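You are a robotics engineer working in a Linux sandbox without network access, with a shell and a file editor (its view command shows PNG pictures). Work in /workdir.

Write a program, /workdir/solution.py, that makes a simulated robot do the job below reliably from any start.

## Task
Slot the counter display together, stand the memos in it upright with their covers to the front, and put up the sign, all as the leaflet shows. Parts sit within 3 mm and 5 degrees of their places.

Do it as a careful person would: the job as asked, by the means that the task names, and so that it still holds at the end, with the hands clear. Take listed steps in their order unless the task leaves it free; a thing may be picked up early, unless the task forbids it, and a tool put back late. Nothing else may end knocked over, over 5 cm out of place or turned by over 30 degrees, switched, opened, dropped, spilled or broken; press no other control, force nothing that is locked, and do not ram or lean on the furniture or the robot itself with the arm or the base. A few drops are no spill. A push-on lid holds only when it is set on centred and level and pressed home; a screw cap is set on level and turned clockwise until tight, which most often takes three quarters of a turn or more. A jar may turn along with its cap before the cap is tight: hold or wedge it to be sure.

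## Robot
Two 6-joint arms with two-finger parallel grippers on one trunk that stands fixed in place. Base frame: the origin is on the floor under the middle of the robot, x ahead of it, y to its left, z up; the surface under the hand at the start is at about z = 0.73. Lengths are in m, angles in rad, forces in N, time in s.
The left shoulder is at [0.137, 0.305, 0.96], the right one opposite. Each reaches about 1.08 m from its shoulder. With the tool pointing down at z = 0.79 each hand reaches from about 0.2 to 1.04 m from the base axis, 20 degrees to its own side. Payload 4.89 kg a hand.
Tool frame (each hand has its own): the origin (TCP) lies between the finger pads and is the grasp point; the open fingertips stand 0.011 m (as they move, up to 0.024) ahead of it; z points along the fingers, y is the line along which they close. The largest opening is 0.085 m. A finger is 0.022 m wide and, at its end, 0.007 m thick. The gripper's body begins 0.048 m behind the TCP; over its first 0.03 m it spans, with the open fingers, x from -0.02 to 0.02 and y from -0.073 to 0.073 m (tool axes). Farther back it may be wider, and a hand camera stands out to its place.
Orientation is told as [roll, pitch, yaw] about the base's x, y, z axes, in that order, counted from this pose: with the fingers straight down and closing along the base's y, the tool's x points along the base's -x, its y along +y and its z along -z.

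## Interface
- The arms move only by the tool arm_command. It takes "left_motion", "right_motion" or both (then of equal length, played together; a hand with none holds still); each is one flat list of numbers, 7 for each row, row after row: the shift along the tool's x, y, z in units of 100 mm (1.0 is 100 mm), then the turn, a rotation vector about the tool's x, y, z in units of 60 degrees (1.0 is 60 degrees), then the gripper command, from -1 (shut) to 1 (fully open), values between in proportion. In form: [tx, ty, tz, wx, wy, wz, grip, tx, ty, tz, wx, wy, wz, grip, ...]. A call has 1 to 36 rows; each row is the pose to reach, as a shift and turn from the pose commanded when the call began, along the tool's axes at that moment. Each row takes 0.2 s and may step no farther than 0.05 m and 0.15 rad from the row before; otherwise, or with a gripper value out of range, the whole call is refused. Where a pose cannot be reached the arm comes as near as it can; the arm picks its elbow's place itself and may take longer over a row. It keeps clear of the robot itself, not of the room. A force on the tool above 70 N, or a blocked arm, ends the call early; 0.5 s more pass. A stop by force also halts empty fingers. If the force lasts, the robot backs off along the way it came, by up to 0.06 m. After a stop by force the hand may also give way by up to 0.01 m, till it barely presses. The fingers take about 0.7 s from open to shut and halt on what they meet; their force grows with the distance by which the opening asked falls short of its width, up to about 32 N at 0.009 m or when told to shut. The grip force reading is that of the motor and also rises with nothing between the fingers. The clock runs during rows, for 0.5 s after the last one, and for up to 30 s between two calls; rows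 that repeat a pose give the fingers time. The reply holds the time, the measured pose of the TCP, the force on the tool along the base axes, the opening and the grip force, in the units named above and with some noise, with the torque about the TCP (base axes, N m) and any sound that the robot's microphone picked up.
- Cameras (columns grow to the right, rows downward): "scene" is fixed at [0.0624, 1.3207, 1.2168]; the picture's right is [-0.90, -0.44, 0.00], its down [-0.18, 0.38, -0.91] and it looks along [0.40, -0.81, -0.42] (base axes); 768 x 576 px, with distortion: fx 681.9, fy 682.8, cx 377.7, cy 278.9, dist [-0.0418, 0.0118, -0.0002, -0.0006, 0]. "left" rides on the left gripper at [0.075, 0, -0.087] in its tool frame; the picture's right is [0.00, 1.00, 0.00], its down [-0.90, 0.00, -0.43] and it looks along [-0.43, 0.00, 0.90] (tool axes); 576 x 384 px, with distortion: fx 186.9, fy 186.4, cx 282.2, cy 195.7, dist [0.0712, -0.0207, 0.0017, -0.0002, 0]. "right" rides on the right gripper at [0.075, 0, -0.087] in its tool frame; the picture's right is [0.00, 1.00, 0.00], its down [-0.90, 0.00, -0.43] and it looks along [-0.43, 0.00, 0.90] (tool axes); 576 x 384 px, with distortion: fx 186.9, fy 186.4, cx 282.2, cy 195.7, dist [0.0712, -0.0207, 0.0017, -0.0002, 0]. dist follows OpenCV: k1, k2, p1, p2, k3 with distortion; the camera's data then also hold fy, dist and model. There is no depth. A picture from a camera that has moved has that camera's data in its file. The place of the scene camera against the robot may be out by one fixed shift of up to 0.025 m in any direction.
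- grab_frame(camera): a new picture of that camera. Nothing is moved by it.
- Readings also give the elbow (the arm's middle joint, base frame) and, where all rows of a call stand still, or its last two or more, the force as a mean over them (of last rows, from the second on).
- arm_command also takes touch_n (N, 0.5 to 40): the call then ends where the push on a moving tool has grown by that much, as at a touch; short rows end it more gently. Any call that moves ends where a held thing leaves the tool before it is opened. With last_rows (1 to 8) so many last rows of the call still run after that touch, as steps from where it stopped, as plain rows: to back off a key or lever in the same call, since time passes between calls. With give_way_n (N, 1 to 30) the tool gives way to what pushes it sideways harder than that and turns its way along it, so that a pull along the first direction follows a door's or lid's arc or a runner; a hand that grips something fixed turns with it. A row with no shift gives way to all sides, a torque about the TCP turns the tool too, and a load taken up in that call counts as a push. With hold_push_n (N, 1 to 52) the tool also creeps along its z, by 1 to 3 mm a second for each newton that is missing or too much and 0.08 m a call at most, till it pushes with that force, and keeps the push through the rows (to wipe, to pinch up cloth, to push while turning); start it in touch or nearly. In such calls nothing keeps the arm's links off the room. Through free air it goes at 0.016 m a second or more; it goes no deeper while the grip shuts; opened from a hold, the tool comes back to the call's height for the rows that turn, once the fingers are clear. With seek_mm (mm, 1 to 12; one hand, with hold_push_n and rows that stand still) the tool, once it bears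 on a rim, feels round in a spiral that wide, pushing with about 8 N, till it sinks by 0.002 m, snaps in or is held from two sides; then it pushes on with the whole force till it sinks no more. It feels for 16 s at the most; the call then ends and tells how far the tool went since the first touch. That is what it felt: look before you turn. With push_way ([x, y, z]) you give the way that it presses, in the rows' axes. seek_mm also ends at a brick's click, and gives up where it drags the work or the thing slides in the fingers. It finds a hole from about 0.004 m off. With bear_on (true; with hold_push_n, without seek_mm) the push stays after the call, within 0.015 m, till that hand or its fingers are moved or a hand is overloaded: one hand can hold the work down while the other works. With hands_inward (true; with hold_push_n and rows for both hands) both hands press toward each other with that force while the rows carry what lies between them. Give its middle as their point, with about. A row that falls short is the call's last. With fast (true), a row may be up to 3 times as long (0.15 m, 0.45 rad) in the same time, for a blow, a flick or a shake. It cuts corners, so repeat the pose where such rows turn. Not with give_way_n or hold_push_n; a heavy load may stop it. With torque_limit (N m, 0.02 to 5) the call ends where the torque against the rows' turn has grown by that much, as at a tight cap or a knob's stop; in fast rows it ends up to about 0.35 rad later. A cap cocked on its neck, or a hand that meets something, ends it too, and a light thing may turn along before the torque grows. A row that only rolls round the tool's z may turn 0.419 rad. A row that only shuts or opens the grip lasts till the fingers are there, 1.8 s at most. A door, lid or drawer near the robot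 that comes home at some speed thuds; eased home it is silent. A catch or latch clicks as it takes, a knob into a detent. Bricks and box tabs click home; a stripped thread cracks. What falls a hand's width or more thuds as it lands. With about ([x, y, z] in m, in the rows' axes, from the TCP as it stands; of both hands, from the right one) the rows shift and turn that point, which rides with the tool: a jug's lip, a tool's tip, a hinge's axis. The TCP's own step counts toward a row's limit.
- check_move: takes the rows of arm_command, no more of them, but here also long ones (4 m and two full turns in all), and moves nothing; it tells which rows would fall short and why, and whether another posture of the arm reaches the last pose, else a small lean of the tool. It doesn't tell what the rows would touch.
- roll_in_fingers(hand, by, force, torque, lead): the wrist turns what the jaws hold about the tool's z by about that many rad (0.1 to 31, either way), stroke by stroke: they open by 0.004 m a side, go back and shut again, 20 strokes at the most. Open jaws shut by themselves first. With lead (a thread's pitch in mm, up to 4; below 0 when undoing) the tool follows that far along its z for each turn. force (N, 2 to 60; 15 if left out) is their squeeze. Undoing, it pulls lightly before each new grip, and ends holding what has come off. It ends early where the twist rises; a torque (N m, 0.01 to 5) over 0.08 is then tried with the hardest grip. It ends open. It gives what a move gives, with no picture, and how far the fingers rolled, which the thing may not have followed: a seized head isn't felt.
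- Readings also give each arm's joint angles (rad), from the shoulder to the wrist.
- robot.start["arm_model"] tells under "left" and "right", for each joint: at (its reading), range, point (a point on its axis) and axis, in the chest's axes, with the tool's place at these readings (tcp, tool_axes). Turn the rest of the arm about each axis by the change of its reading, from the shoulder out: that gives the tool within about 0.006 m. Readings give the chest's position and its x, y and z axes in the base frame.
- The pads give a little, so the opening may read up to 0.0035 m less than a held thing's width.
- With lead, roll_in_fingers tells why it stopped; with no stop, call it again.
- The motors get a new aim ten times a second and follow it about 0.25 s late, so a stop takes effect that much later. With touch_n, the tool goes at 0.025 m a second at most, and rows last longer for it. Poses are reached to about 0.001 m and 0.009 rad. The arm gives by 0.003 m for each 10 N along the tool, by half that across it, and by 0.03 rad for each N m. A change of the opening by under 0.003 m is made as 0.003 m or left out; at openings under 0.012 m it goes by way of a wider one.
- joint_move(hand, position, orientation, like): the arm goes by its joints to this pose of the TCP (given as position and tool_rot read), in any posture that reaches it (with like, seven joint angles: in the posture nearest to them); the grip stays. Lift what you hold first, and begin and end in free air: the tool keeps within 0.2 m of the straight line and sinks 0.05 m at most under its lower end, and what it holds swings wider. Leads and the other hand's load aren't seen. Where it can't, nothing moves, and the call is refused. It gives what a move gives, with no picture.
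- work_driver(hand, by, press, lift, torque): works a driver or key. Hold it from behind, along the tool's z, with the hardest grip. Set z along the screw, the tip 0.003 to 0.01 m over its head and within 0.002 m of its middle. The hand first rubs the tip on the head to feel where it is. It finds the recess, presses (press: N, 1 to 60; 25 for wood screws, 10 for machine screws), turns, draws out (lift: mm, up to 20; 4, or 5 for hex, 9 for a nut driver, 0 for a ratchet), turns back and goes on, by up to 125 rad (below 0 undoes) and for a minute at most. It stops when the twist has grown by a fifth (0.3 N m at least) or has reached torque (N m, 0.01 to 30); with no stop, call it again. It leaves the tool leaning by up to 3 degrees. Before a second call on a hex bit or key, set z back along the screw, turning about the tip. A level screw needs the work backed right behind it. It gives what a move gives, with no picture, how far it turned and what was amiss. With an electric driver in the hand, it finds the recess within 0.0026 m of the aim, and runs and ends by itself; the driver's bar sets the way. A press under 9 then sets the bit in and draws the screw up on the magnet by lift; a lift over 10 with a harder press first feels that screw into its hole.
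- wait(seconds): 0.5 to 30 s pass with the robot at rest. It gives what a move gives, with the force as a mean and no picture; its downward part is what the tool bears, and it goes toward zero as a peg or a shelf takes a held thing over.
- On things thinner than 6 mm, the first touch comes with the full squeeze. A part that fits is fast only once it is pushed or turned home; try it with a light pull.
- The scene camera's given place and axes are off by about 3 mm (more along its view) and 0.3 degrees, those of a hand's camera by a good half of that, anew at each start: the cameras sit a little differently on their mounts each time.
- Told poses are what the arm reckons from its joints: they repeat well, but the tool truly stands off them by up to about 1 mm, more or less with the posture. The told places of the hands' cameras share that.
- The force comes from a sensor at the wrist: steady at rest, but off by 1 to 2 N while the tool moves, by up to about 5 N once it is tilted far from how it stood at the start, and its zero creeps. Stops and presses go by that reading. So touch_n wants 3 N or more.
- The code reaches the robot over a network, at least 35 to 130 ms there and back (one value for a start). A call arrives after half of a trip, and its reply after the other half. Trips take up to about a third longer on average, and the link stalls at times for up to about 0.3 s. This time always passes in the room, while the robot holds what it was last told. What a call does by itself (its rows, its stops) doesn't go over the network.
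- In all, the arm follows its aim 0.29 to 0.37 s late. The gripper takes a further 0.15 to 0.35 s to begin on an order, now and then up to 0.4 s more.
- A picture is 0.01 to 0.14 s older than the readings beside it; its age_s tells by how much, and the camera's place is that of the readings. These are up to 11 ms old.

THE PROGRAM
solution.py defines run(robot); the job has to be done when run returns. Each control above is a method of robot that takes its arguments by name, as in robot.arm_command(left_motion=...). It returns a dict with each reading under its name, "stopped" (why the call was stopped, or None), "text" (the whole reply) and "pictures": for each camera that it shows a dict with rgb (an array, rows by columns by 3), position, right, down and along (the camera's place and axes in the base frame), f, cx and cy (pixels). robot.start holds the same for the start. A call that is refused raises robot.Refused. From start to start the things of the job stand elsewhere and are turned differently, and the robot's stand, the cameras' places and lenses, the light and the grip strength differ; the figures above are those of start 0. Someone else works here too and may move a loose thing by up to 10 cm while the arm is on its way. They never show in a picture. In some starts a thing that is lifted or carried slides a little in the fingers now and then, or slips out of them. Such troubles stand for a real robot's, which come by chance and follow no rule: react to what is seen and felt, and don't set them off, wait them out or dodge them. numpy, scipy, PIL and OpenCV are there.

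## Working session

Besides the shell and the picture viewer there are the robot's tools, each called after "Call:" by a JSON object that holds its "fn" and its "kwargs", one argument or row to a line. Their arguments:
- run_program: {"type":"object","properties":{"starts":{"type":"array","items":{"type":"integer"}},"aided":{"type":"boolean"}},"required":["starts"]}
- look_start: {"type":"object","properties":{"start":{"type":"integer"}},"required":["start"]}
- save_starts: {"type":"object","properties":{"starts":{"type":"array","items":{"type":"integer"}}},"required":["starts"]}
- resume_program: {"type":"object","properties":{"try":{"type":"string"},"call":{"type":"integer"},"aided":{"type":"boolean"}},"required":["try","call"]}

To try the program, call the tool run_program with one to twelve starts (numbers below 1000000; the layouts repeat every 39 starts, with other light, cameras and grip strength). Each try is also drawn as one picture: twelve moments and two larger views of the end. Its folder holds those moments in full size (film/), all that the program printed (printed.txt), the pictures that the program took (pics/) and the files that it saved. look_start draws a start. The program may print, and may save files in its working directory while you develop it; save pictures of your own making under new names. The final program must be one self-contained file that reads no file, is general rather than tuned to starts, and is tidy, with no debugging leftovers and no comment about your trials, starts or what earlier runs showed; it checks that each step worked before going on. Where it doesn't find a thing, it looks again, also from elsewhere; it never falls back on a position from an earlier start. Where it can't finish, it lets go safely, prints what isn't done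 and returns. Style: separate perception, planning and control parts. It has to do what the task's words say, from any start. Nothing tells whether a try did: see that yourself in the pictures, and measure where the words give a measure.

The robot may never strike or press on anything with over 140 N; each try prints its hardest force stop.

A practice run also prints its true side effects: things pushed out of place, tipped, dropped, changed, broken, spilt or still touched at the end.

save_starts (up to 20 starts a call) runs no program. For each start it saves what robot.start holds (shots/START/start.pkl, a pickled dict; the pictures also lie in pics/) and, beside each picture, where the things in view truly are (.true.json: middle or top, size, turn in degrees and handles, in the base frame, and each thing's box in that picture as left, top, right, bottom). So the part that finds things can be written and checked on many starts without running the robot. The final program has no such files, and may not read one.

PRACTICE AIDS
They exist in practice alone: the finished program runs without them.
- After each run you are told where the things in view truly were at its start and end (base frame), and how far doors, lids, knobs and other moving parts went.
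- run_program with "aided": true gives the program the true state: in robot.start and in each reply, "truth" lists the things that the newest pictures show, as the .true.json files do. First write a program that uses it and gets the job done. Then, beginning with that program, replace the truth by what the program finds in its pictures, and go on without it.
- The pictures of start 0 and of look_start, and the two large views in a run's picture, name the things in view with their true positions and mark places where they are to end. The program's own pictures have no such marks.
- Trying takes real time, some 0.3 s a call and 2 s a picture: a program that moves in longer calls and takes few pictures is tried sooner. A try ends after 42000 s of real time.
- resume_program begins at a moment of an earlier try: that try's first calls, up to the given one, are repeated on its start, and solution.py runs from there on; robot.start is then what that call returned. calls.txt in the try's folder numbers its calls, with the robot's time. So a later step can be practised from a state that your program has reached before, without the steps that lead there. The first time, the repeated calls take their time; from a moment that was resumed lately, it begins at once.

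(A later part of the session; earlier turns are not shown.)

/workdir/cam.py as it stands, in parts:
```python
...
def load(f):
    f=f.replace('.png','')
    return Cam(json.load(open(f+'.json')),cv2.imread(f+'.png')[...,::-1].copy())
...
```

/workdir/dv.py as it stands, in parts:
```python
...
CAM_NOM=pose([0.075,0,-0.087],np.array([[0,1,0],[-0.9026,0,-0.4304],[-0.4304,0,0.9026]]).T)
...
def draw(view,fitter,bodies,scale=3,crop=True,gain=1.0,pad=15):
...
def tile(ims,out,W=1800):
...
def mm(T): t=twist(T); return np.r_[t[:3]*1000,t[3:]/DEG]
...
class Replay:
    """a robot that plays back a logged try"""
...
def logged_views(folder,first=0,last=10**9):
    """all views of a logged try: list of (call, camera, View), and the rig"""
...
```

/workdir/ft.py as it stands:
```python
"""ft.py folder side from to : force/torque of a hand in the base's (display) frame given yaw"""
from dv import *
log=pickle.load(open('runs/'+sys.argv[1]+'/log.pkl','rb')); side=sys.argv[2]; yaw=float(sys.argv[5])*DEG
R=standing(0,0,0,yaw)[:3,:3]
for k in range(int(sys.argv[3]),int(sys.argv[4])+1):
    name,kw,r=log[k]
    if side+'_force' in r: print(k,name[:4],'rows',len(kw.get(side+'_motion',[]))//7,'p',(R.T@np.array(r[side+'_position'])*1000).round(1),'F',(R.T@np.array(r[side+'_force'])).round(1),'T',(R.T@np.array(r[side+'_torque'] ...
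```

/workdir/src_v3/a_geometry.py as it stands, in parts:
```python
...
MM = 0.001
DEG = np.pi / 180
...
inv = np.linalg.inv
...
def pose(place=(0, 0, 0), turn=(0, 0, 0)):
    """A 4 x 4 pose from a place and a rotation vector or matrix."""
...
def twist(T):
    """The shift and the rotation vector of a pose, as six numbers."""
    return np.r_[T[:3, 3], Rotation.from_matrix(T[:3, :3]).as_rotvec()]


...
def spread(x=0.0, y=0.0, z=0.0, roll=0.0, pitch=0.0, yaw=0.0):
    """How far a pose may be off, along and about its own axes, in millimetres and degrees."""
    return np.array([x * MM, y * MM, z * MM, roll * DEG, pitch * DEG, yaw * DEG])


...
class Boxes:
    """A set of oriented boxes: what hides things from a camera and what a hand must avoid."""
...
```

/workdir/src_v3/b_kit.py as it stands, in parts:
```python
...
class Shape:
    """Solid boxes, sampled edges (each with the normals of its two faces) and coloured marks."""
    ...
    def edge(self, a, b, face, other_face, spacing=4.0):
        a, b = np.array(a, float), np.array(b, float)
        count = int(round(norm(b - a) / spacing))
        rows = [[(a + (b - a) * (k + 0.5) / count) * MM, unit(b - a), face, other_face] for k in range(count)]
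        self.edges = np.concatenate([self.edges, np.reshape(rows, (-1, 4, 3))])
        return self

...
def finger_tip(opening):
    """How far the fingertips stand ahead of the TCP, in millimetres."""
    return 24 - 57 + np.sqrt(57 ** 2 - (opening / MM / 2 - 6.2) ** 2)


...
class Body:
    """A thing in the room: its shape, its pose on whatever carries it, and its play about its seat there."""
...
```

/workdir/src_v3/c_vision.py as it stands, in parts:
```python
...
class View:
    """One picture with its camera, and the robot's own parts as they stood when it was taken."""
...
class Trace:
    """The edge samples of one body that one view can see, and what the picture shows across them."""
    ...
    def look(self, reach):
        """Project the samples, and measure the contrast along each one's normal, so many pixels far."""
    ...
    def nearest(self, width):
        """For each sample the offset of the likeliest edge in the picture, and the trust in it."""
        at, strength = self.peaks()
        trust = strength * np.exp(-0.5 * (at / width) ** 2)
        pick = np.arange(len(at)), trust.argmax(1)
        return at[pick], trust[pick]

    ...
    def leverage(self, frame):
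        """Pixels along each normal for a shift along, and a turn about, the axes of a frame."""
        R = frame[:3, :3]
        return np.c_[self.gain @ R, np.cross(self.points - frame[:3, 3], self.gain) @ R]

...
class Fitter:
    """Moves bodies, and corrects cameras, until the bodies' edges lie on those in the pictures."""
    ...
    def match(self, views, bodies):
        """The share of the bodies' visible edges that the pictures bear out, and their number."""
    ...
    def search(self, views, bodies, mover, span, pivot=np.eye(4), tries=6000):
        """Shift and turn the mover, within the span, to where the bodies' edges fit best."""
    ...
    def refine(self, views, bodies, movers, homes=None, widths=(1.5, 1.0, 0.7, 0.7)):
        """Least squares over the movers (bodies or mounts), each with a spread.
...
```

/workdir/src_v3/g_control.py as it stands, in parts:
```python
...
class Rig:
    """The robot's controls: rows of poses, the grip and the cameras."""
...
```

```bash
cd /workdir && cat build.sh harness.py state.py mkres.py replay_state.py nn.sh ev.sh dv.py show.py crop.py ed.py t4.py
```

```text
#!/bin/sh
# dev build (with notes and log); "final" strips the note lines and the harness
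cd /workdir
if [ "$1" = final ]; then cat src/[a-z]_*.py | grep -v '^ *note(' > solution.py; else cat src/[a-z]_*.py state.py harness.py > solution.py; fi
python3 -m py_compile solution.py && wc -l solution.py


import pickle as _pickle, traceback as _tb, time as _time
_run = run
class _Logged:
    def __init__(s, robot):
        s._r = robot; s.log = []; s.Refused = robot.Refused; s.start = robot.start; s._add('start', {}, robot.start)
    def _add(s, name, kw, r):
        r = dict(r)
        if r.get('pictures'): r['pictures'] = {c: {k: v for k, v in p.items() if k != 'rgb'} for c, p in r['pictures'].items()}
        s.log.append((name, kw, r))
    def __getattr__(s, name):
        def call(**kw):
            r = getattr(s._r, name)(**kw); s._add(name, kw, r); return r
        return call
_NOTES = []
def note(*a):
    _NOTES.append(f'[{len(_ROBOT.log)-1}] ' + ' '.join(np.array2string(x, precision=2, suppress_small=True, max_line_width=200) if isinstance(x, np.ndarray) else f'{x:.2f}' if isinstance(x, float) else str(x) for x in a))
def run(robot):
    global _ROBOT
    _ROBOT = _Logged(robot); t = _time.time()
    try: _run(_ROBOT)
    except Exception: print(_tb.format_exc()[-300:]); note(_tb.format_exc())
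    finally:
        note('real', _time.time() - t, 'cpu', _time.process_time())
        _pickle.dump(_ROBOT.log, open('log.pkl', 'wb')); _pickle.dump(_STATES, open('states.pkl', 'wb')); open('notes.txt', 'w').write('\n'.join(_NOTES) + '\n')
def mm(T): t = twist(T); return np.r_[t[:3] * 1000, t[3:] / DEG]
def _snap(job):
    sc = job.scene; B = list(sc.bodies) + [b for b in job.fallen if b not in sc.bodies]
    frames = [h.frame for h in job.rig.hands]
    def ref(b): return None if b is None else ('hand', frames.index(b)) if b in frames else ('body', B.index(b))
    return dict(bodies=[(b.shape.name, b.local, b.seat, b.play, ref(b.parent), b.colour, b in sc.bodies) for b in B],
                stands={s.name: B.index(b) for s, b in sc.stands.items()},
                hands=[(h.mount.local, ref(h.load), h.duty, h.aim, h.asked) for h in job.rig.hands],
                scene=job.rig.scene_mount.local, calibrated=job.rig.calibrated,
                fallen=[(B.index(b), T) for b, T in job.fallen.items()],
                steps=[(ref(s.part), s.origin and (ref(s.origin[0]),) + tuple(s.origin[1:]), s.done, getattr(s, 'home', s.seat), getattr(s, 'stuck', False)) for s in job.steps])
def _restore(job, d):
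    S = {s.name: s for s in (BASE, UPRIGHT, MEMO, SIGN, LEAFLET, NAME_RAIL, RAIL, UPRIGHT_RACK, RAIL_RACK, LONG_RACK, SHORT_RACK)}
    B = [Body(S[r[0]], r[1]) for r in d['bodies']]
    def get(r): return None if r is None else job.rig.hands[r[1]].frame if r[0] == 'hand' else B[r[1]]
    for b, r in zip(B, d['bodies']): b.seat, b.play, b.parent, b.colour = r[2], r[3], get(r[4]), r[5]
    job.scene.bodies[:] = [b for b, r in zip(B, d['bodies']) if r[6]]
    job.scene.stands.update({S[n]: B[k] for n, k in d['stands'].items()})
    for h, r in zip(job.rig.hands, d['hands']): h.mount.local, h.load, h.duty, h.aim, h.asked = r[0], get(r[1]), {x: x for x in (RESTING, WORKING, WATCHING)}[r[2]], r[3], r[4]
    job.rig.scene_mount.local, job.rig.calibrated = d['scene'], d['calibrated']
    job.fallen.update({B[k]: T for k, T in d['fallen']})
    for s, r in zip(job.steps, d['steps']): s.part, s.origin, s.done, s.home, s.stuck = get(r[0]), r[1] and (get(r[1][0]),) + tuple(r[1][1:]), r[2], *(r[3:] or (s.seat, False))
_STATES = {}
def _keep(job): _STATES[len(_ROBOT.log) - 1] = _snap(job); return ''
"""mkres.py folder call [script] : solution.py that restores the state at that call and runs script's go(job) (default: job.assemble())"""
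import sys,pickle,glob,base64
folder='runs/'+sys.argv[1]; st=pickle.load(open(folder+'/states.pkl','rb')); k=int(sys.argv[2])
if k not in st: sys.exit('have '+str(sorted(st)))
start=pickle.load(open(folder+'/log.pkl','rb'))[0][2]
src=''.join(open(f).read() for f in sorted(glob.glob('src/[a-z]_*.py')))
src+=(open(sys.argv[3]).read() if len(sys.argv)>3 else 'def go(job): job.assemble()\n')
src+='''
def run(robot):
    import pickle, base64
    state, model = pickle.loads(base64.b64decode(%r))
    robot.start.update(model)
    job = Job(robot); _restore(job, state); go(job)
'''%base64.b64encode(pickle.dumps((st[k],{x:start[x] for x in ('arm_model','chest position')})))
open('solution.py','w').write(src+open('state.py').read()+open('harness.py').read())
"""replay_state.py folder call... : replay with the folder's own solution and store the states just before the next calls"""
import sys,pickle,os
from dv import Replay
folder='runs/'+sys.argv[1]; calls=sorted(map(int,sys.argv[2:])); G={'__name__':'sol'}
exec(open(folder+'/solution.py').read(),G); exec(open('state.py').read(),G); G['note']=lambda *a:None
out=pickle.load(open(folder+'/states.pkl','rb')) if os.path.exists(folder+'/states.pkl') else {}
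class R(Replay):
    def __getattr__(s,name):
        f=Replay.__getattr__(s,name)
        def call(**kw):
            if s.k in calls:
                out[s.k]=G['_snap'](job)
                if s.k==calls[-1]: pickle.dump(out,open(folder+'/states.pkl','wb')); sys.exit()
            return f(**kw)
        return call
job=G['Job'](R(folder)); job.do()
#!/bin/sh
# nn.sh folder from to : compact notes between two call numbers
awk -v a=$2 -v b=$3 '{n=substr($1,2)+0} n>=a && n<=b' runs/$1/notes.txt | grep -v -E "\] (${4:-track|settle|place|memo|stands|lean|held|stopped})" | sed 's/stopped in row.*tool/touch/; s/  */ /g; s/\[ /[/g' | cut -c1-${5:-150}
#!/bin/sh
# ev.sh folder start-regex count [keep-regex] : events after the first line that matches
awk -v p="$2" '$0~p{f=1} f' runs/$1/notes.txt | grep -E "${4:-slid|aimed|==|pressed|sits|TROUBLE|DROP|handover|lifted|lost}" | sed 's/  */ /g; s/\[ /[/g' | cut -c1-${W:-115} | head -$3
"""offline helpers"""
import glob,json,os,pickle,sys
import numpy as np,cv2
for f in sorted(glob.glob('/workdir/src/[a-z]_*.py')): exec(compile(open(f).read(),f,'exec'))
np.set_printoptions(precision=2,suppress=True,linewidth=170)
CAM_NOM=pose([0.075,0,-0.087],np.array([[0,1,0],[-0.9026,0,-0.4304],[-0.4304,0,0.9026]]).T)
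def loadpic(f):
    f=f.replace('.png',''); d=json.load(open(f+'.json')); d['rgb']=cv2.imread(f+'.png')[...,::-1].copy(); return d
def mkview(f,mount,opening=0.085):
    v=View(loadpic(f),mount,Boxes())
    if 'scene' not in f: v.robot_boxes=gripper_boxes(opening,False).at(v.told@inv(CAM_NOM)).grown(0.001)
    return v
def draw(view,fitter,bodies,scale=3,crop=True,gain=1.0,pad=15):
    im=cv2.resize(np.clip(view.rgb[...,::-1]*float(gain),0,255).astype(np.uint8),None,fx=scale,fy=scale,interpolation=cv2.INTER_CUBIC); px=[]
    for t in fitter.traces([view],bodies):
        t.look(2); o,w=t.nearest(0.8); px.append(t.pixels)
        for p,ww in zip(t.pixels,w):
            q=(p+0.5)*scale-0.5
            cv2.circle(im,(int(q[0]*16),int(q[1]*16)),14,(0,255,0) if ww>0.4 else (255,0,255),-1,cv2.LINE_AA,4)
    if crop and px:
        px=np.concatenate(px); a=np.maximum(px.min(0)-pad,0).astype(int)*scale; b=(px.max(0)+pad).astype(int)*scale
        im=im[int(a[1]):int(b[1]),int(a[0]):int(b[0])]
    return im
def tile(ims,out,W=1800):
    rows=[];cur=[];w=0
    for im in ims:
        if w+im.shape[1]>W and cur: rows.append(cur);cur=[];w=0
        cur.append(im[:,:W]);w+=im.shape[1]
    rows.append(cur); R=[]
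    for r in rows:
        h=max(i.shape[0] for i in r); x=np.hstack([cv2.copyMakeBorder(i,0,h-i.shape[0],0,0,0) for i in r]); R.append(cv2.copyMakeBorder(x,0,0,0,W-x.shape[1],0))
    cv2.imwrite(out,np.vstack(R),[1,90])
def mm(T): t=twist(T); return np.r_[t[:3]*1000,t[3:]/DEG]
def filled(rack):
    L=[]
    for sh,T in RACK_SEATS[rack.shape]:
        b=Body(sh,T,rack); b.seat=T; L.append(b)
    return L

class Replay:
    """a robot that plays back a logged try"""
    class Refused(Exception): pass
    def __init__(s,folder):
        s.folder=folder; s.log=pickle.load(open(folder+'/log.pkl','rb')); s.k=0
        s.files=[f for f in sorted(glob.glob(folder+'/pics/*.png')) if '/000_' not in f]; s.index={}
        n=0
        for k,(name,kw,r) in enumerate(s.log):
            if name=='grab_frame': s.index[k]=s.files[n] if n<len(s.files) else None; n+=1
        s.start=s.fill(0)
    def fill(s,k):
        r=dict(s.log[k][2])
        if r.get('pictures'): r['pictures']={c:{**p,'rgb':cv2.imread(s.index[k] if k else f'{s.folder}/pics/000_{c}.png')[...,::-1].copy()} for c,p in r['pictures'].items()}
        return r
    def __getattr__(s,name):
        def call(**kw):
            s.k+=1
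            if s.k>=len(s.log): raise EOFError
            assert s.log[s.k][0]==name,(s.k,name,s.log[s.k][0])
            return s.fill(s.k)
        return call

def logged_views(folder,first=0,last=10**9):
    """all views of a logged try: list of (call, camera, View), and the rig"""
    rp=Replay(folder); rig=Rig(rp); out=[]; H={h.side:h for h in rig.hands}
    for k,(name,kw,r) in enumerate(rp.log):
        if k>last: break
        if 'left_position' in r:
            for h in rig.hands: h.read(r)
        if r.get('pictures') and k>=first:
            for c,p in rp.fill(k)['pictures'].items(): out.append((k,c,rig.view(H.get(c),p)))
    return out,rig
def onplane(v,px,z):
    K=np.array([[v.focal[0],0,v.centre[0]],[0,v.focal[1],v.centre[1]],[0,0,1]])
    d=v.pose[:3,:3]@np.r_[cv2.undistortPoints(np.array([[px]],float),K,v.dist)[0,0],1]; return v.pose[:3,3]+d*(z-v.pose[2,3])/d[2]
def truth_world(i):
    """approximate poses (x,y,yaw) of base and racks from the truth of shots/i (short rack: 3 of its memos only)"""
    from tr import things
    T=things(i%39); W={}
    def of(n): return [t for t in T if t['name']==n]
    def st(c,yaw): return standing(c[0],c[1],.73,yaw*DEG)
    b=of('display base')[0]; W[BASE]=st(b['centre'],b['yaw'])
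    u=of('slotted upright'); W[UPRIGHT_RACK]=st(np.mean([t['centre'] for t in u],0),u[0]['yaw']+90)
    n=of('name rail')[0]; W[RAIL_RACK]=st(np.mean([t['centre'] for t in [n]+of('slotted rail')],0),n['yaw'])
    m=of('pocket memo'); g=[[m[0]]]
    for it in range(3):
        for t in m:
            for o in g[0]:
                d=carry(inv(st(o['centre'],o['yaw'])),t['centre'])
                if t not in g[0] and abs(d[0])<.004 and abs(o['yaw']-t['yaw'])<2: g[0].append(t)
    g.append([t for t in m if t not in g[0]]); g.sort(key=len)
    for sh,L in zip((SHORT_RACK,LONG_RACK),g):
        F=st(L[0]['centre'],L[0]['yaw']); y=carry(inv(F),[t['centre'] for t in L])[:,1]
        W[sh]=F@pose((0,(y.min()+y.max())/2 if sh is LONG_RACK else y.min()+.063,0))
    return W

def note(*a): print(*a)
"""show.py folder call... : tile the pictures taken at these calls (nearest at or after)"""
from dv import *
rp=Replay('runs/'+sys.argv[1]); ims=[]
for a in sys.argv[2:]:
    k=int(a.rstrip('sh')); k=next(i for i in sorted(rp.index) if i>=k and (a[-1]!='s' or 'scene' in rp.index[i]) and (a[-1]!='h' or 'scene' not in rp.index[i]))
    im=cv2.imread(rp.index[k]); cv2.putText(im,str(k),(5,20),0,.7,(0,0,255),2); ims.append(im)
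tile(ims,'v/a.jpg',W=1540 if len(ims)>1 else 768)
"""crop.py folder call x0 y0 x1 y1 scale ... : enlarged crops"""
from dv import *
rp=Replay('runs/'+sys.argv[1]); ims=[]
for a in sys.argv[2:]:
    k,x0,y0,x1,y1,s=map(int,a.split(','))
    im=cv2.imread(rp.index[k])[y0:y1,x0:x1]; im=cv2.resize(im,None,fx=s,fy=s,interpolation=cv2.INTER_CUBIC); cv2.putText(im,str(k),(5,20),0,.7,(0,0,255),2); ims.append(im)
tile(ims,'v/a.jpg',W=min(1540,sum(i.shape[1] for i in ims)))
def sub(f,a,b,n=1):
    s=open('src/'+f.replace('.py','')+'.py').read(); assert s.count(a)>=1,(f,a); open('src/'+f.replace('.py','')+'.py','w').write(s.replace(a,b) if n==0 else s.replace(a,b,n))
def cut(f,a,b,new):
    s=open('src/'+f.replace('.py','')+'.py').read(); i=s.index(a); j=s.index(b,i) if b else len(s); open('src/'+f.replace('.py','')+'.py','w').write(s[:i]+new+s[j:])
"""offline planner test on all layouts"""
from dv import *
import time
LEAF={**pickle.load(open('leaf0.pkl','rb')),**pickle.load(open('leaf1.pkl','rb'))}
def world(i):
    s=pickle.load(open(f'shots/{i}/start.pkl','rb')); rig=Rig(type('R',(),{'start':s})); S=Scene()
    for sh,T in truth_world(i).items():
        r=Body(sh,T); S.stands[sh]=r; S.bodies+=[r]+[Body(p,seat,r,RACK_PLAY[p]) for p,seat in RACK_SEATS.get(sh,[])]
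    for b,c in zip([b for b in S.group(S.stands[LONG_RACK])+S.group(S.stands[SHORT_RACK]) if b.shape is MEMO],'teal purple purple orange purple teal orange orange teal'.split()): b.colour=c
    L=Body(LEAFLET,LEAF[i]); B=S.stands[BASE].pose[:3,3]; d=carry(inv(L.pose),B)
    if L.boxes.gap(S.obstacles())<0 or d[1]>-.03 or abs(d[0])>.25:
        yaw=(-90 if B[1]>.3 else -135)*DEG; L.local=standing(*B,yaw)@pose((.08,0,0))
        while L.boxes.gap(S.obstacles())<0.012: L.local=L.local@pose((0,.005,0))
    S.stands[LEAFLET]=L; S.bodies.append(L); return S,rig
if __name__=='__main__':
  note=lambda *a: None
  import dv; dv.note=note
  for i in map(int,sys.argv[1:]):
    S,rig=world(i); P=Planner(S,rig.hands); out=[]; t=time.time(); base=S.stands[BASE]; steps=leaflet_steps()
    def put(h,T): h.aim=h.frame.local=T
    def move(h,T,rest=False):
        o=P.other(h)
        if not rest and o.duty is not RESTING and not o.load: move(o,P.rest(o),True)
        if P.route(h,T) is None: out.append('NOROUTE')
        put(h,T); h.duty=RESTING if rest else WORKING
    for h in rig.hands: put(h,P.rest(h))
    m=P.base_move(steps)
    if m: out.append('[%s%d %d %d %d]'%(m[0].hand.side[0],np.arccos(-m[0].grasp[2,2])/DEG,*mm(inv(base.pose)@m[1])[[0,1,5]])); base.local=m[1]
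    for st in steps:
        parts=[b for b in S.unused() if b.shape is st.shape and b.colour==st.colour]
        p=P.fetch(st,parts)
        if not p: out.append('NOPLAN:'+st.name); parts[0].local=st.seat; parts[0].parent=base; continue
        h=p.hand; how=HANDLING[st.shape]; h.opening=h.asked=how.approach*MM
        G=p.part.pose@p.grasp; move(h,P.highest(h,G,.08)); put(h,G); p.part.hand_to(h.frame,None); h.load=p.part; h.opening=.006; h.asked=0
        put(h,shifted(G,.036*UP)); se=P.setting(p,st); tag=''
        def desc(p): x=carry(p.grasp,(0,0,.008))[0]*1000; tilt=np.arccos(-p.grasp[2,2])/DEG; return p.hand.side[0].upper()+('%.0f'%tilt if tilt>1 else '')+('@%d'%x if abs(x)>30 else '')
        if not se:
            T,q=P.meeting(p,st); move(h,T); tag=desc(p)+'>'; k=q.hand; k.opening=k.asked=how.approach*MM; move(k,backed(p.part.pose@q.grasp,.05)[0]); put(k,p.part.pose@q.grasp)
            p.part.hand_to(k.frame,None); k.load,h.load=p.part,None; k.opening=.006; k.asked=0; h.opening=h.asked=how.approach*MM; put(h,backed(T,.05)[0]); p=q; h=k; se=P.setting(p,st)
        H=base.pose@se.seat@p.grasp
        seat=base.pose@se.seat; top=max(b.boxes.corners()[:,2].max() for b in S.group(base))
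        move(h,P.highest(h,H,top+.025-seat[2,3])); o=P.other(h); o.asked=WIDEST
        poses=np.array([p.part.pose,*raised(seat,st.entry,0)]); r=P.watch_route(h,p.part,poses,poses@inv(p.part.local)); w='{-}'
        if r:
            put(o,o.arm.tool(r[-1])); o.duty=WATCHING; e=carry(inv(seat)@o.pose,CAMERA_PLACE)-p.part.shape.boxes.corners().mean(0)-st.entry*UP/2; w='{%d,%.1f}'%(norm(e)*100,abs(unit(e)[1]))
        put(h,H); p.part.hand_to(base,None); h.load=None; put(h,P.highest(h,H,.04)); h.opening=h.asked=how.release*MM
        if st.shape in (RAIL,NAME_RAIL):
            k,T=P.pressing(p.part,0); w+='p%s%d'%(k.side[0]*(k is not h),(inv(seat)@T@(0,0,.024,1))[0]*1000); k.asked=0
            if k is h:
                if P.route(h,shifted(T,.025*UP)) is None: w+='NOROUTE'
                put(h,shifted(T,.025*UP))
            else: move(k,shifted(T,.025*UP))
        e=min(h.arm.joints(T)[2] for T in raised(H,0,st.entry+.008))
        out.append(tag+desc(p)+('+%d'%round(se.early*1000) if se.early else '')+('!%.2f'%e if e<.28 else '')+w)
    print(i,'%.0fs'%(time.time()-t),*out,flush=True)
```

```bash
cd /workdir && for s in 160 167 168; do echo "=== $s"; cat runs/015_start$s/printed.txt | cut -c1-160 | uniq -c | head -30; done; ./ev.sh 015_start160 "== name" 30 "==|lifted|gripped|TROUBLE|lean|track"
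```

```text
=== 160
     10 name rail: the rail rack came along
      1 Not done: name rail, rail 1, rail 2, rail 3, orange memo of row 1, teal memo of row 1, purple memo of row 1, orange memo of row 2, teal memo of row 2, purple me
=== 167
      8 teal memo of row 1: the part does not go in
      1 teal memo of row 1: the part does not sit in its place
      1 teal memo of row 1: there is no free way for the arm
      1 52, in move
      1     self.take_route(hand, self.planner.route(hand, goal), WORKING)
      1     ~~~~~~~~~~~~~~~^^^^^^^^^^^^^^^^^^^^^^^^^^^^^^^^^^^^^^^^^^^^^^^
      1   File "solution.py", line 1545, in take_route
      1     raise Trouble("there is no free way for the arm")
      1 <run_path>.Trouble: there is no free way for the arm
      1 
=== 168
     10 rail 1: there is no free way for the arm
      1 self.planner.route(hand, self.planner.rest(hand)), RESTING)
      1     ~~~~~~~~~~~~~~~^^^^^^^^^^^^^^^^^^^^^^^^^^^^^^^^^^^^^^^^^^^^^^^^^^^^^^^^^^^^^^^^^^
      1   File "solution.py", line 1545, in take_route
      1     raise Trouble("there is no free way for the arm")
      1 <run_path>.Trouble: there is no free way for the arm
      1 
[220] == name rail left [0. 0. 47.85 0. 180. 0. ]
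[225] track rail rack 0.78 203 [-0.27 -1.37 -0.16] | 0.67 572 [-0. -0. 0.]
[227] track rail rack 0.76 151 [-0.02 0.16 0.01] | 0.67 410 [-0. -0. 0.1]
[227] lean [-0.17 -0.06 -0. -0.08 -0. -0.03]
[230] gripped 4.10 [0.4 0.8 0.3] [0.37 0.24 0.34 -0.11 -0.29 -0.14]
[232] lifted [-0.4 0.6 -1. ] 0.61 306 0.12 315
[235] TROUBLE name rail the rail rack came along
[237] == name rail left [0. 0. 47.85 0. 180. 0. ]
[240] track rail rack 0.79 202 [0.02 -1.24 0.08] | 0.69 572 [-0. -0.1 0.1]
[242] track rail rack 0.79 152 [0.1 -0.16 0.07] | 0.69 404 [-0. -0.1 0.2]
[242] lean [-0. -0.27 0. -0.13 0. -0.09]
[245] gripped 4.10 [-0.2 -0.5 0.4] [0.05 -0.3 -0.05 0. -0.29 0.01]
[247] lifted [-0.2 0.2 0. ] 0.64 299 0.07 316
[250] TROUBLE name rail the rail rack came along
[252] == name rail left [0. 0. 47.85 0. 180. 0. ]
[255] track rail rack 0.79 200 [-0.35 -1.82 -0.04] | 0.62 569 [-0. -0.1 0.2]
[257] track rail rack 0.78 151 [0.23 -0.15 0.03] | 0.72 407 [0. -0.1 0.1]
[257] lean [0.02 0.04 -0. 0.38 0. -0.06]
[260] gripped 4.10 [-0.1 -0.7 1.3] [0.1 -0.35 0.05 -0. -0.29 -0. ]
[262] lifted [-0.7 -0.3 -0.6] 0.68 304 0.09 315
[265] TROUBLE name rail the rail rack came along
[267] == name rail left [0. 0. 47.85 0. 180. 0. ]
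[270] track rail rack 0.80 198 [-0.11 -2.22 0.05] | 0.69 566 [-0. -0.1 0.1]
[272] track rail rack 0.77 150 [-0.01 0.16 0.01] | 0.67 409 [-0. -0.1 0.1]
[272] lean [0.06 -0.02 -0. 0.5 0. -0.05]
[276] gripped 4.10 [0.2 -0.7 -0.3] [0.45 -0.02 0.24 -0.12 -0.23 -0.35]
[278] lifted [0. -0.3 -0.8] 0.61 306 0.13 313
[281] TROUBLE name rail the rail rack came along
[283] == name rail left [0. 0. 47.85 0. 180. 0. ]
[286] track rail rack 0.77 208 [-0.04 -1.82 0.17] | 0.71 577 [0. -0.1 0.1]
```

```bash
cd /workdir && python3 show.py 015_start160 227 232 240 247 && ./nn.sh 015_start160 220 237 "zzz"; python3 ft.py 015_start160 left 228 236 0
```

```text
[220] track base 0.70 2215 [-0.11 -0.34 0.03] | 0.63 1080 [0.6 0.3 -0.5] | 0.71 393 [0.1 -3.3 0.6] | 0.79 742 [-0.8 0.4 -3.7]
[220] locate upright 0.72 0.68 0.65 [0.18 -0.04 0.16 -0.03 -0.13 0.04] 0.71/145 0.68/149 0.77/149
[220] sits upright 0.72 [-0.21 -0.21 0.11] 0.17 [-0.84 0.07 -0.63]
[220] STATE 
[220] == name rail left [0. 0. 47.85 0. 180. 0. ]
[225] track rail rack 0.78 203 [-0.27 -1.37 -0.16] | 0.67 572 [-0. -0. 0.]
[225] stands 0.66/482 0.86/248 0.78/152 0.49/338 0.48/509 0.29/181
[227] track rail rack 0.76 151 [-0.02 0.16 0.01] | 0.67 410 [-0. -0. 0.1]
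[227] lean [-0.17 -0.06 -0. -0.08 -0. -0.03]
[229] settle 0 0.45
[230] gripped 4.10 [0.4 0.8 0.3] [0.37 0.24 0.34 -0.11 -0.29 -0.14]
[232] lifted [-0.4 0.6 -1. ] 0.61 306 0.12 315
[235] TROUBLE name rail the rail rack came along
[235] STATE 
[237] == name rail left [0. 0. 47.85 0. 180. 0. ]
228 arm_ rows 4 p [438.5 781.2 783.4] F [ 0.  -0.4  0.1] T [0.04 0.01 0.  ] w 20.1 0.0 
229 arm_ rows 1 p [438.5 781.2 783.5] F [ 0.  -0.5  0.4] T [ 0.06  0.   -0.01] w 20.1 0.1 
230 arm_ rows 4 p [438.5 781.4 783.5] F [0.4 0.8 0.3] T [ 0.06  0.06 -0.04] w 4.1 29.9 
231 arm_ rows 5 p [438.5 781.1 820. ] F [-0.4  0.6 -1. ] T [-0.09 -0.07 -0.01] w 4.1 29.6 
233 arm_ rows 8 p [438.9 781.4 783.3] F [-0.8  0.  -0.1] T [ 0.02 -0.11  0.  ] w 4.1 29.6 
234 arm_ rows 4 p [438.9 781.3 783.4] F [-0.5  0.   0.1] T [ 0.01 -0.08  0.02] w 13.9 0.1 
235 arm_ rows 4 p [438.7 781.  823.5] F [ 0.3 -0.4  0.4] T [ 0.03  0.03 -0.02] w 13.9 0.0 
236 arm_ rows 4 p [438.7 781.  823.5] F [ 0.4 -0.1  0.3] T [ 0.    0.05 -0.01] w 16.7 0.0 
```

View /workdir/v/a.jpg

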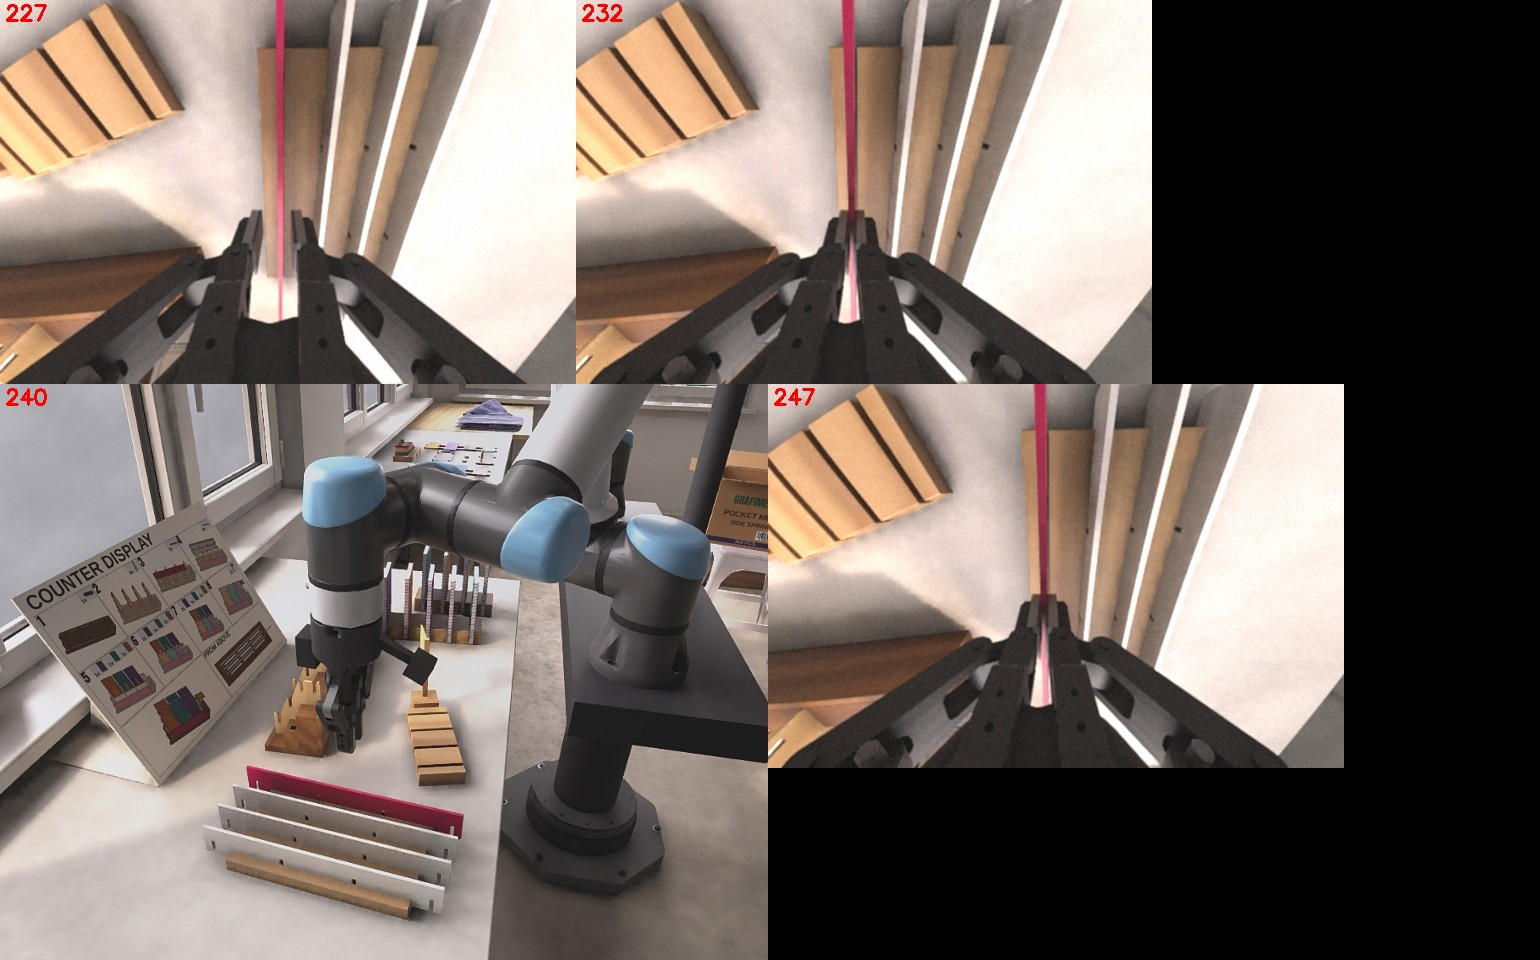

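```bash
cd /workdir && for s in 156 157 158 159 160 163 167 168; do grep -h -E "mounts" runs/015_start$s/notes.txt | sed 's/  */ /g'; done; python3 crop.py 015_start160 227,240,150,320,330,5 232,240,150,320,330,5 242,240,150,320,330,5; grep -E "gripped" runs/015_start160/notes.txt | head -8 | sed 's/  */ /g'
```

```text
[39] mounts [ 1.19 -0.08 1.92 -0.22 -0.08 0.1 ] [ 0.65 1.13 0.52 -0.25 0.05 -0.03] 0.68 13429
[45] mounts [ 0.06 -2.53 0.12 -0.16 0.09 0.16] [ 0.01 -0.98 0.5 -0.2 -0.11 -0.06] 0.69 19942
[39] mounts [-0.1 0.88 -1.77 -0.25 0.1 0.11] [ 0.85 0.66 -0.63 -0.05 -0.13 0.07] 0.69 16909
[39] mounts [-0.12 -1.05 -0.3 -0.09 0.02 -0.14] [ 1.58 -1.12 -0.78 -0.15 -0.07 0.1 ] 0.73 20920
[39] mounts [ 1.6 0.99 0.62 -0.23 0.29 0.11] [ 2.78 4. -1.48 0.26 0.01 -0.02] 0.49 15173
[43] mounts [-0.18 -1.16 -1.69 -0. 0.05 -0.08] [-3.1 2.51 -0.18 -0.02 0.07 0.01] 0.59 20610
[39] mounts [ 0.53 -1.55 0.16 -0.08 -0.16 0.08] [ 3.65 0.62 0.19 -0.22 0.05 0.06] 0.69 16339
[53] mounts [-0.27 2.71 -2.41 -0.23 0. 0.24] [-0.49 1. -1.79 0.13 -0.05 -0.03] 0.68 22011
[49] gripped 4.10 [-0.7 -0.3 0.7] [-0. 0.43 -0.15 -0.17 0. -0.19]
[95] gripped 4.10 [-0.3 -1.1 0.6] [ 0.75 -0.64 0.55 -0.11 -0.13 -0.05]
[140] gripped 4.10 [-0.6 0. 0.7] [ 1.08 -0.08 -1.16 -0.23 0.51 -0.32]
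[185] gripped 4.10 [-0.5 1.5 0.1] [-0.12 -0.07 -0.85 -0.17 0.11 0.09]
[230] gripped 4.10 [0.4 0.8 0.3] [ 0.37 0.24 0.34 -0.11 -0.29 -0.14]
[245] gripped 4.10 [-0.2 -0.5 0.4] [ 0.05 -0.3 -0.05 0. -0.29 0.01]
[260] gripped 4.10 [-0.1 -0.7 1.3] [ 0.1 -0.35 0.05 -0. -0.29 -0. ]
[276] gripped 4.10 [ 0.2 -0.7 -0.3] [ 0.45 -0.02 0.24 -0.12 -0.23 -0.35]
```

View /workdir/v/a.jpg

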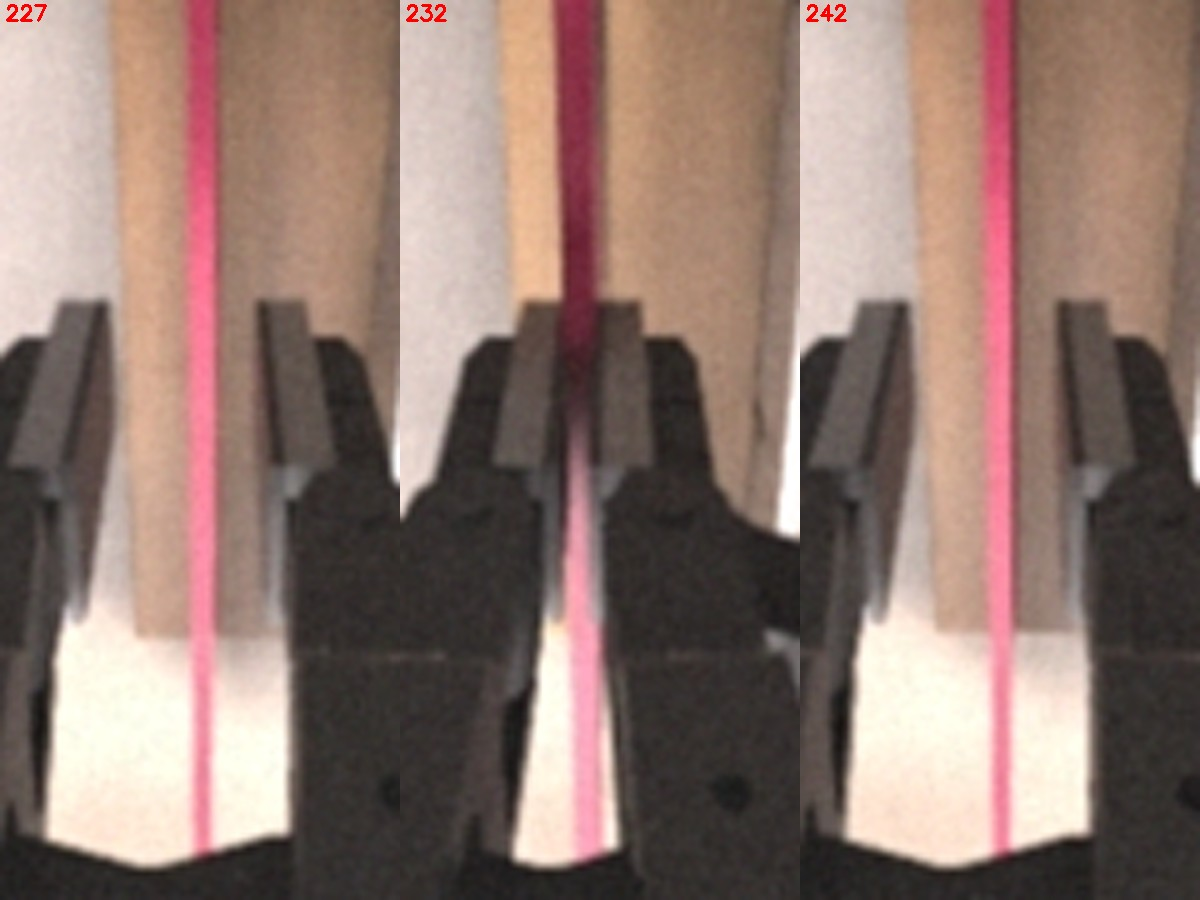

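```bash
cd /workdir && cat > t9.py <<'E'
from dv import *
V,rig=logged_views('runs/015_start'+sys.argv[1],0,53)
ims=[]
for side in ('left','right'):
    L=[v.rgb for k,c,v in V if c==side]
    m=np.median(L,0).astype(np.uint8)
    ims.append(cv2.resize(cv2.convertScaleAbs(m[190:384,130:440,::-1],alpha=1.6),None,fx=4,fy=4,interpolation=cv2.INTER_CUBIC)); print(len(L))
tile(ims[:1],'v/a.jpg',W=1240)
E
python3 t9.py 160
```

```text
18
4
```

View /workdir/v/a.jpg

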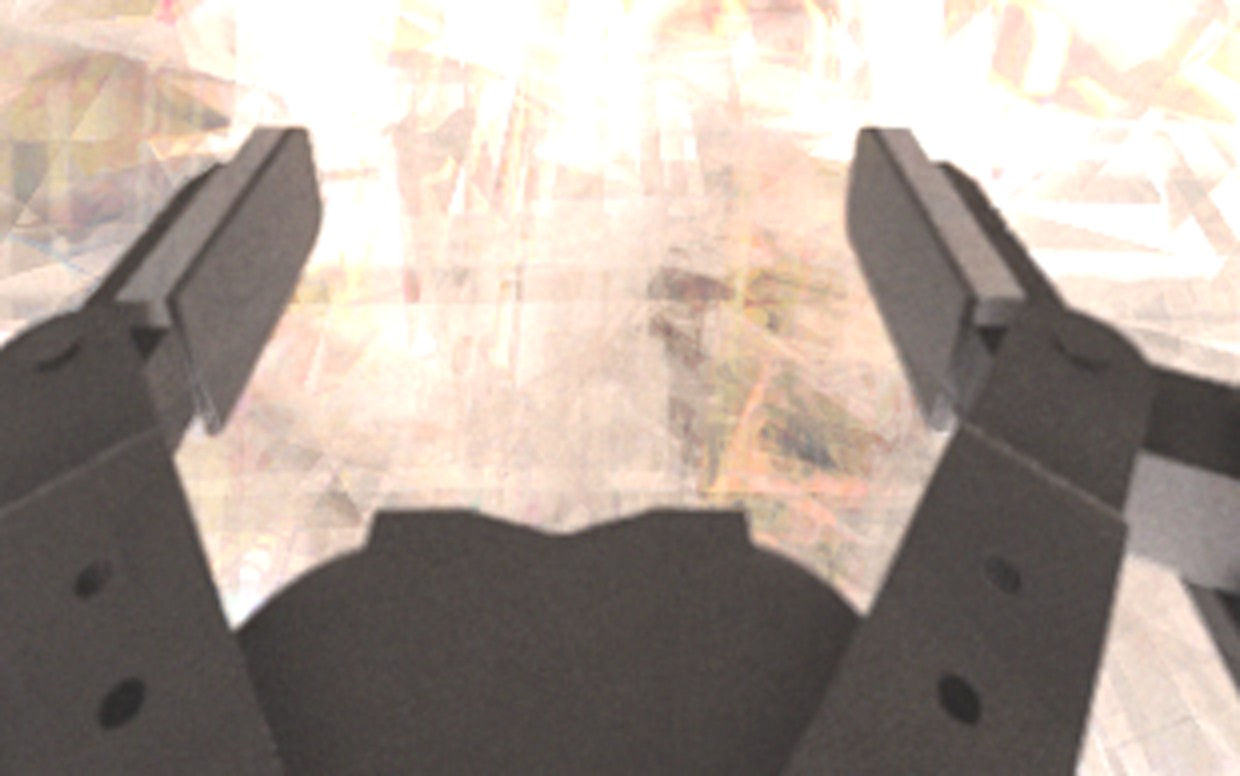

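```bash
cd /workdir && cp -r src src_v4 && cat > t9.py <<'E'
from dv import *
V,rig=logged_views('runs/015_start160',0,53)
v=[v for k,c,v in V if c=='left'][0]; h=rig.hands[0]
rp=Replay('runs/015_start160'); r0=Rig(rp); T=r0.hands[0].pose
print(mm(inv(CAM_NOM)@inv(T)@v.told), r0.hands[0].opening, finger_tip(r0.hands[0].opening))
C=inv(T)@v.told@pose((0.003,0,0))
K=np.array([[v.focal[0],0,v.centre[0]],[0,v.focal[1],v.centre[1]],[0,0,1]])
def bp(u,w,axis,val):
    px=((u+.5)/4-.5+130,(w+.5)/4-.5+190)
    d=C[:3,:3]@np.r_[cv2.undistortPoints(np.array([[px]],float),K,v.dist)[0,0],1]; return (C[:3,3]+d*(val*MM-C[axis,3])/d[axis])*1000
for n,p,a,val in [('tipouter',(260,127),0,11),('tipinner',(305,127),0,11),('tipouterR',(908,127),0,11),('tipinnerR',(862,127),0,11),('padheel',(120,300),0,11),('padheelin',(168,298),0,11),('padheelR',(1025,300),0,11),('padheelinR',(975,298),0,11),
  ('far',(322,210),1,-42.6),('far2',(312,245),1,-42.6),('far3',(222,425),1,-42.6),('farR',(846,210),1,42.6),('far2R',(852,245),1,42.6),('far3R',(922,410),1,42.6),
  ('body',(378,510),2,-48),('body2',(470,513),2,-48),('notch',(560,533),2,-48),('body3',(660,508),2,-48),('body4',(745,512),2,-48),
  ('link',(176,460),0,19.5),('link2',(236,628),0,19.5),('linkR',(950,445),0,19.5),('link2R',(866,615),0,19.5),('sh',(360,548),2,-70),('sh2',(240,625),2,-70)]:
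    print(n,bp(*p,a,val))
E
python3 t9.py
```

```text
[-0.08  0.22 -1.42 -0.07 -0.03 -0.01] 0.085 10.946672228964054
tipouter [ 11.   -50.81   9.81]
tipinner [ 11.   -44.02   9.7 ]
tipouterR [11.   48.61  9.72]
tipinnerR [11.   41.62  9.62]
padheel [ 11.   -51.36 -24.45]
padheelin [ 11.   -46.3  -24.31]
padheelR [ 11.    48.92 -24.66]
padheelinR [ 11.    43.57 -24.52]
far [ -2.66 -42.6    6.87]
far2 [ -4.98 -42.6    1.61]
far3 [ -6.03 -42.6  -27.02]
farR [-7.89 42.6  13.12]
far2R [-11.12  42.6    8.33]
far3R [-11.22  42.6  -21.28]
body [ 11.31 -16.39 -48.  ]
body2 [ 10.75  -8.83 -48.  ]
notch [  8.05  -1.38 -48.  ]
body3 [ 11.29   7.05 -48.  ]
body4 [ 10.87  14.15 -48.  ]
link [ 19.5  -30.43 -49.06]
link2 [ 19.5  -20.79 -60.17]
linkR [ 19.5   29.55 -48.04]
link2R [ 19.5   19.35 -59.61]
sh [ 44.01  -6.82 -70.  ]
sh2 [ 39.19 -12.32 -70.  ]
```

```bash
cd /workdir && cat > t9.py <<'E'
from dv import *
# (a, b, axis that is adjusted) for the y>0 side
E=[[(11,43.6,9.7),(11,49,9.7),2],[(11,49.7,8),(11,49.7,3),1],[(-10,42.6,5),(-10,42.6,-23),0],[(-4,42.6,10),(9,42.6,10),1],
   [(11,9,-48),(11,14,-48),0],[(19.5,29.5,-49),(19.5,21,-59),1]]
E=[[np.array(a,float),np.array(b,float),k] for a,b,k in E]
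def shape():
    s=Shape('fingers'); ids=[]
    for n,(a,b,k) in enumerate(E):
        for m in (1,-1):
            c=len(s.edges); s.edge(a*(1,m,1),b*(1,m,1),X,-Z,1.0); cnt=len(s.edges)-c
            ids+=[(n,m,(j+.5)/cnt) for j in range(cnt)]
    return s,ids
V=[]
for i in range(39):
    st=pickle.load(open(f'shots/{i}/start.pkl','rb')); rig=Rig(type('R',(),{'start':st}))
    for h in rig.hands: V.append((View(st['pictures'][h.side],h.mount,Boxes()),h))
F=Fitter([])
for it in range(5):
    s,ids=shape(); ids=np.array(ids); N=2*len(E); A=np.eye(N)/3**2; g=np.zeros(N); sh=[]; res=[]
    for v,h in V:
        b=Body(s,h.pose)
        if it==0: F.search([v],[b],v.mount,spread(6,6,6))
        F.refine([v],[b],{v.mount:v.mount.play*[1.4,1.4,1,1,1,1]},{v.mount:np.eye(4)},(1.5,1,.7))
        t=Trace(v,b,Boxes()); assert len(t.edges)==len(ids); t.look(3); o,w=t.nearest(1.0); w=w/.4**2
        Jm=-t.leverage(v.pose); Je=np.zeros((len(o),N)); G=t.gain@h.pose[:3,:3]*MM
        for j,(n,m,f) in enumerate(ids):
            n=int(n); k=E[n][2]; d=G[j,k]*(m if k==1 else 1); Je[j,2*n]=d*(1-f); Je[j,2*n+1]=d*f
        P=np.diag(1/(v.mount.play*[1.4,1.4,1,1,1,1])**2); M=inv(Jm.T*w@Jm+P); gm=Jm.T*w@o-P@twist(v.mount.local); B=Je.T*w@Jm
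        A+=Je.T*w@Je-B@M@B.T; g+=Je.T*w@o-B@M@gm; sh.append(F.match([v],[b]).share); res.append((w*o*o).sum()/w.sum())
    d=np.linalg.solve(A,g)
    for n,e in enumerate(E): e[0][e[2]]+=d[2*n]; e[1][e[2]]+=d[2*n+1]
    ms=np.array([mm(v.mount.local) for v,h in V]); print(it,d,'share',np.percentile(sh,[0,10,50]),'rms',np.sqrt(np.mean(res)),'\n  ',ms.mean(0),ms.std(0), np.sqrt(np.diag(M))/([MM]*3+[DEG]*3))
for e in E: print(e)
pickle.dump(E,open('fingers.pkl','wb'))
k=np.argsort(sh)[[0,1,40]]
tile([draw(V[i][0],F,[Body(shape()[0],V[i][1].pose)],scale=4,gain=1.3) for i in k],'v/a.jpg',W=1000)
E
python3 t9.py
```

```text
0 [-1.64 -1.29 -0.5  -0.45 -0.38 -0.45 -0.42 -0.38 -0.85 -0.83 -0.02 -0.09] share [0.44 0.62 0.74] rms 0.5361014303518358 
   [-0.02 -1.    0.71 -0.08  0.12 -0.03] [1.02 1.07 2.04 0.09 0.13 0.12] [0.07 0.16 0.04 0.1  0.04 0.05]
1 [ 0.43  0.54  0.04  0.12  0.15  0.15 -0.24 -0.21  0.75  0.75 -0.37 -0.38] share [0.29 0.7  0.86] rms 0.39582071696057985 
   [-0.1  -0.48  0.79 -0.02  0.16 -0.03] [0.95 1.1  1.97 0.09 0.14 0.13] [0.06 0.16 0.04 0.1  0.04 0.05]
2 [ 0.36  0.39  0.18  0.12  0.18  0.17 -0.06 -0.09  0.42  0.42 -0.17 -0.17] share [0.16 0.71 0.86] rms 0.4154141253533994 
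   [-0.14 -0.74  1.   -0.01  0.17 -0.04] [0.92 1.1  1.94 0.08 0.14 0.12] [0.06 0.15 0.04 0.1  0.04 0.05]
3 [-0.07 -0.04 -0.04 -0.07 -0.08 -0.07 -0.01 -0.03 -0.01 -0.01 -0.03 -0.03] share [0.22 0.72 0.87] rms 0.3911988836970454 
   [-0.12 -0.93  1.04  0.01  0.17 -0.04] [0.92 1.1  2.   0.08 0.15 0.12] [0.06 0.15 0.04 0.1  0.04 0.05]
4 [-0.01 -0.    0.01  0.01 -0.01  0.    0.    0.01 -0.02 -0.03  0.01  0.02] share [0.37 0.72 0.87] rms 0.36690825272969935 
   [-0.13 -0.9   1.06  0.01  0.18 -0.04] [0.92 1.1  2.05 0.08 0.16 0.12] [0.06 0.15 0.04 0.1  0.04 0.05]
[array([11.  , 43.6 ,  8.77]), array([11. , 49. ,  9.3]), 2]
[array([11.  , 49.39,  8.  ]), array([11.  , 49.42,  3.  ]), 1]
[array([-10.15,  42.6 ,   5.  ]), array([-10.19,  42.6 , -23.  ]), 0]
[array([-4.  , 41.88, 10.  ]), array([ 9. , 41.9, 10. ]), 1]
[array([ 11.29,   9.  , -48.  ]), array([ 11.3,  14. , -48. ]), 0]
[array([ 19.5 ,  28.93, -49.  ]), array([ 19.5 ,  20.35, -59.  ]), 1]
```

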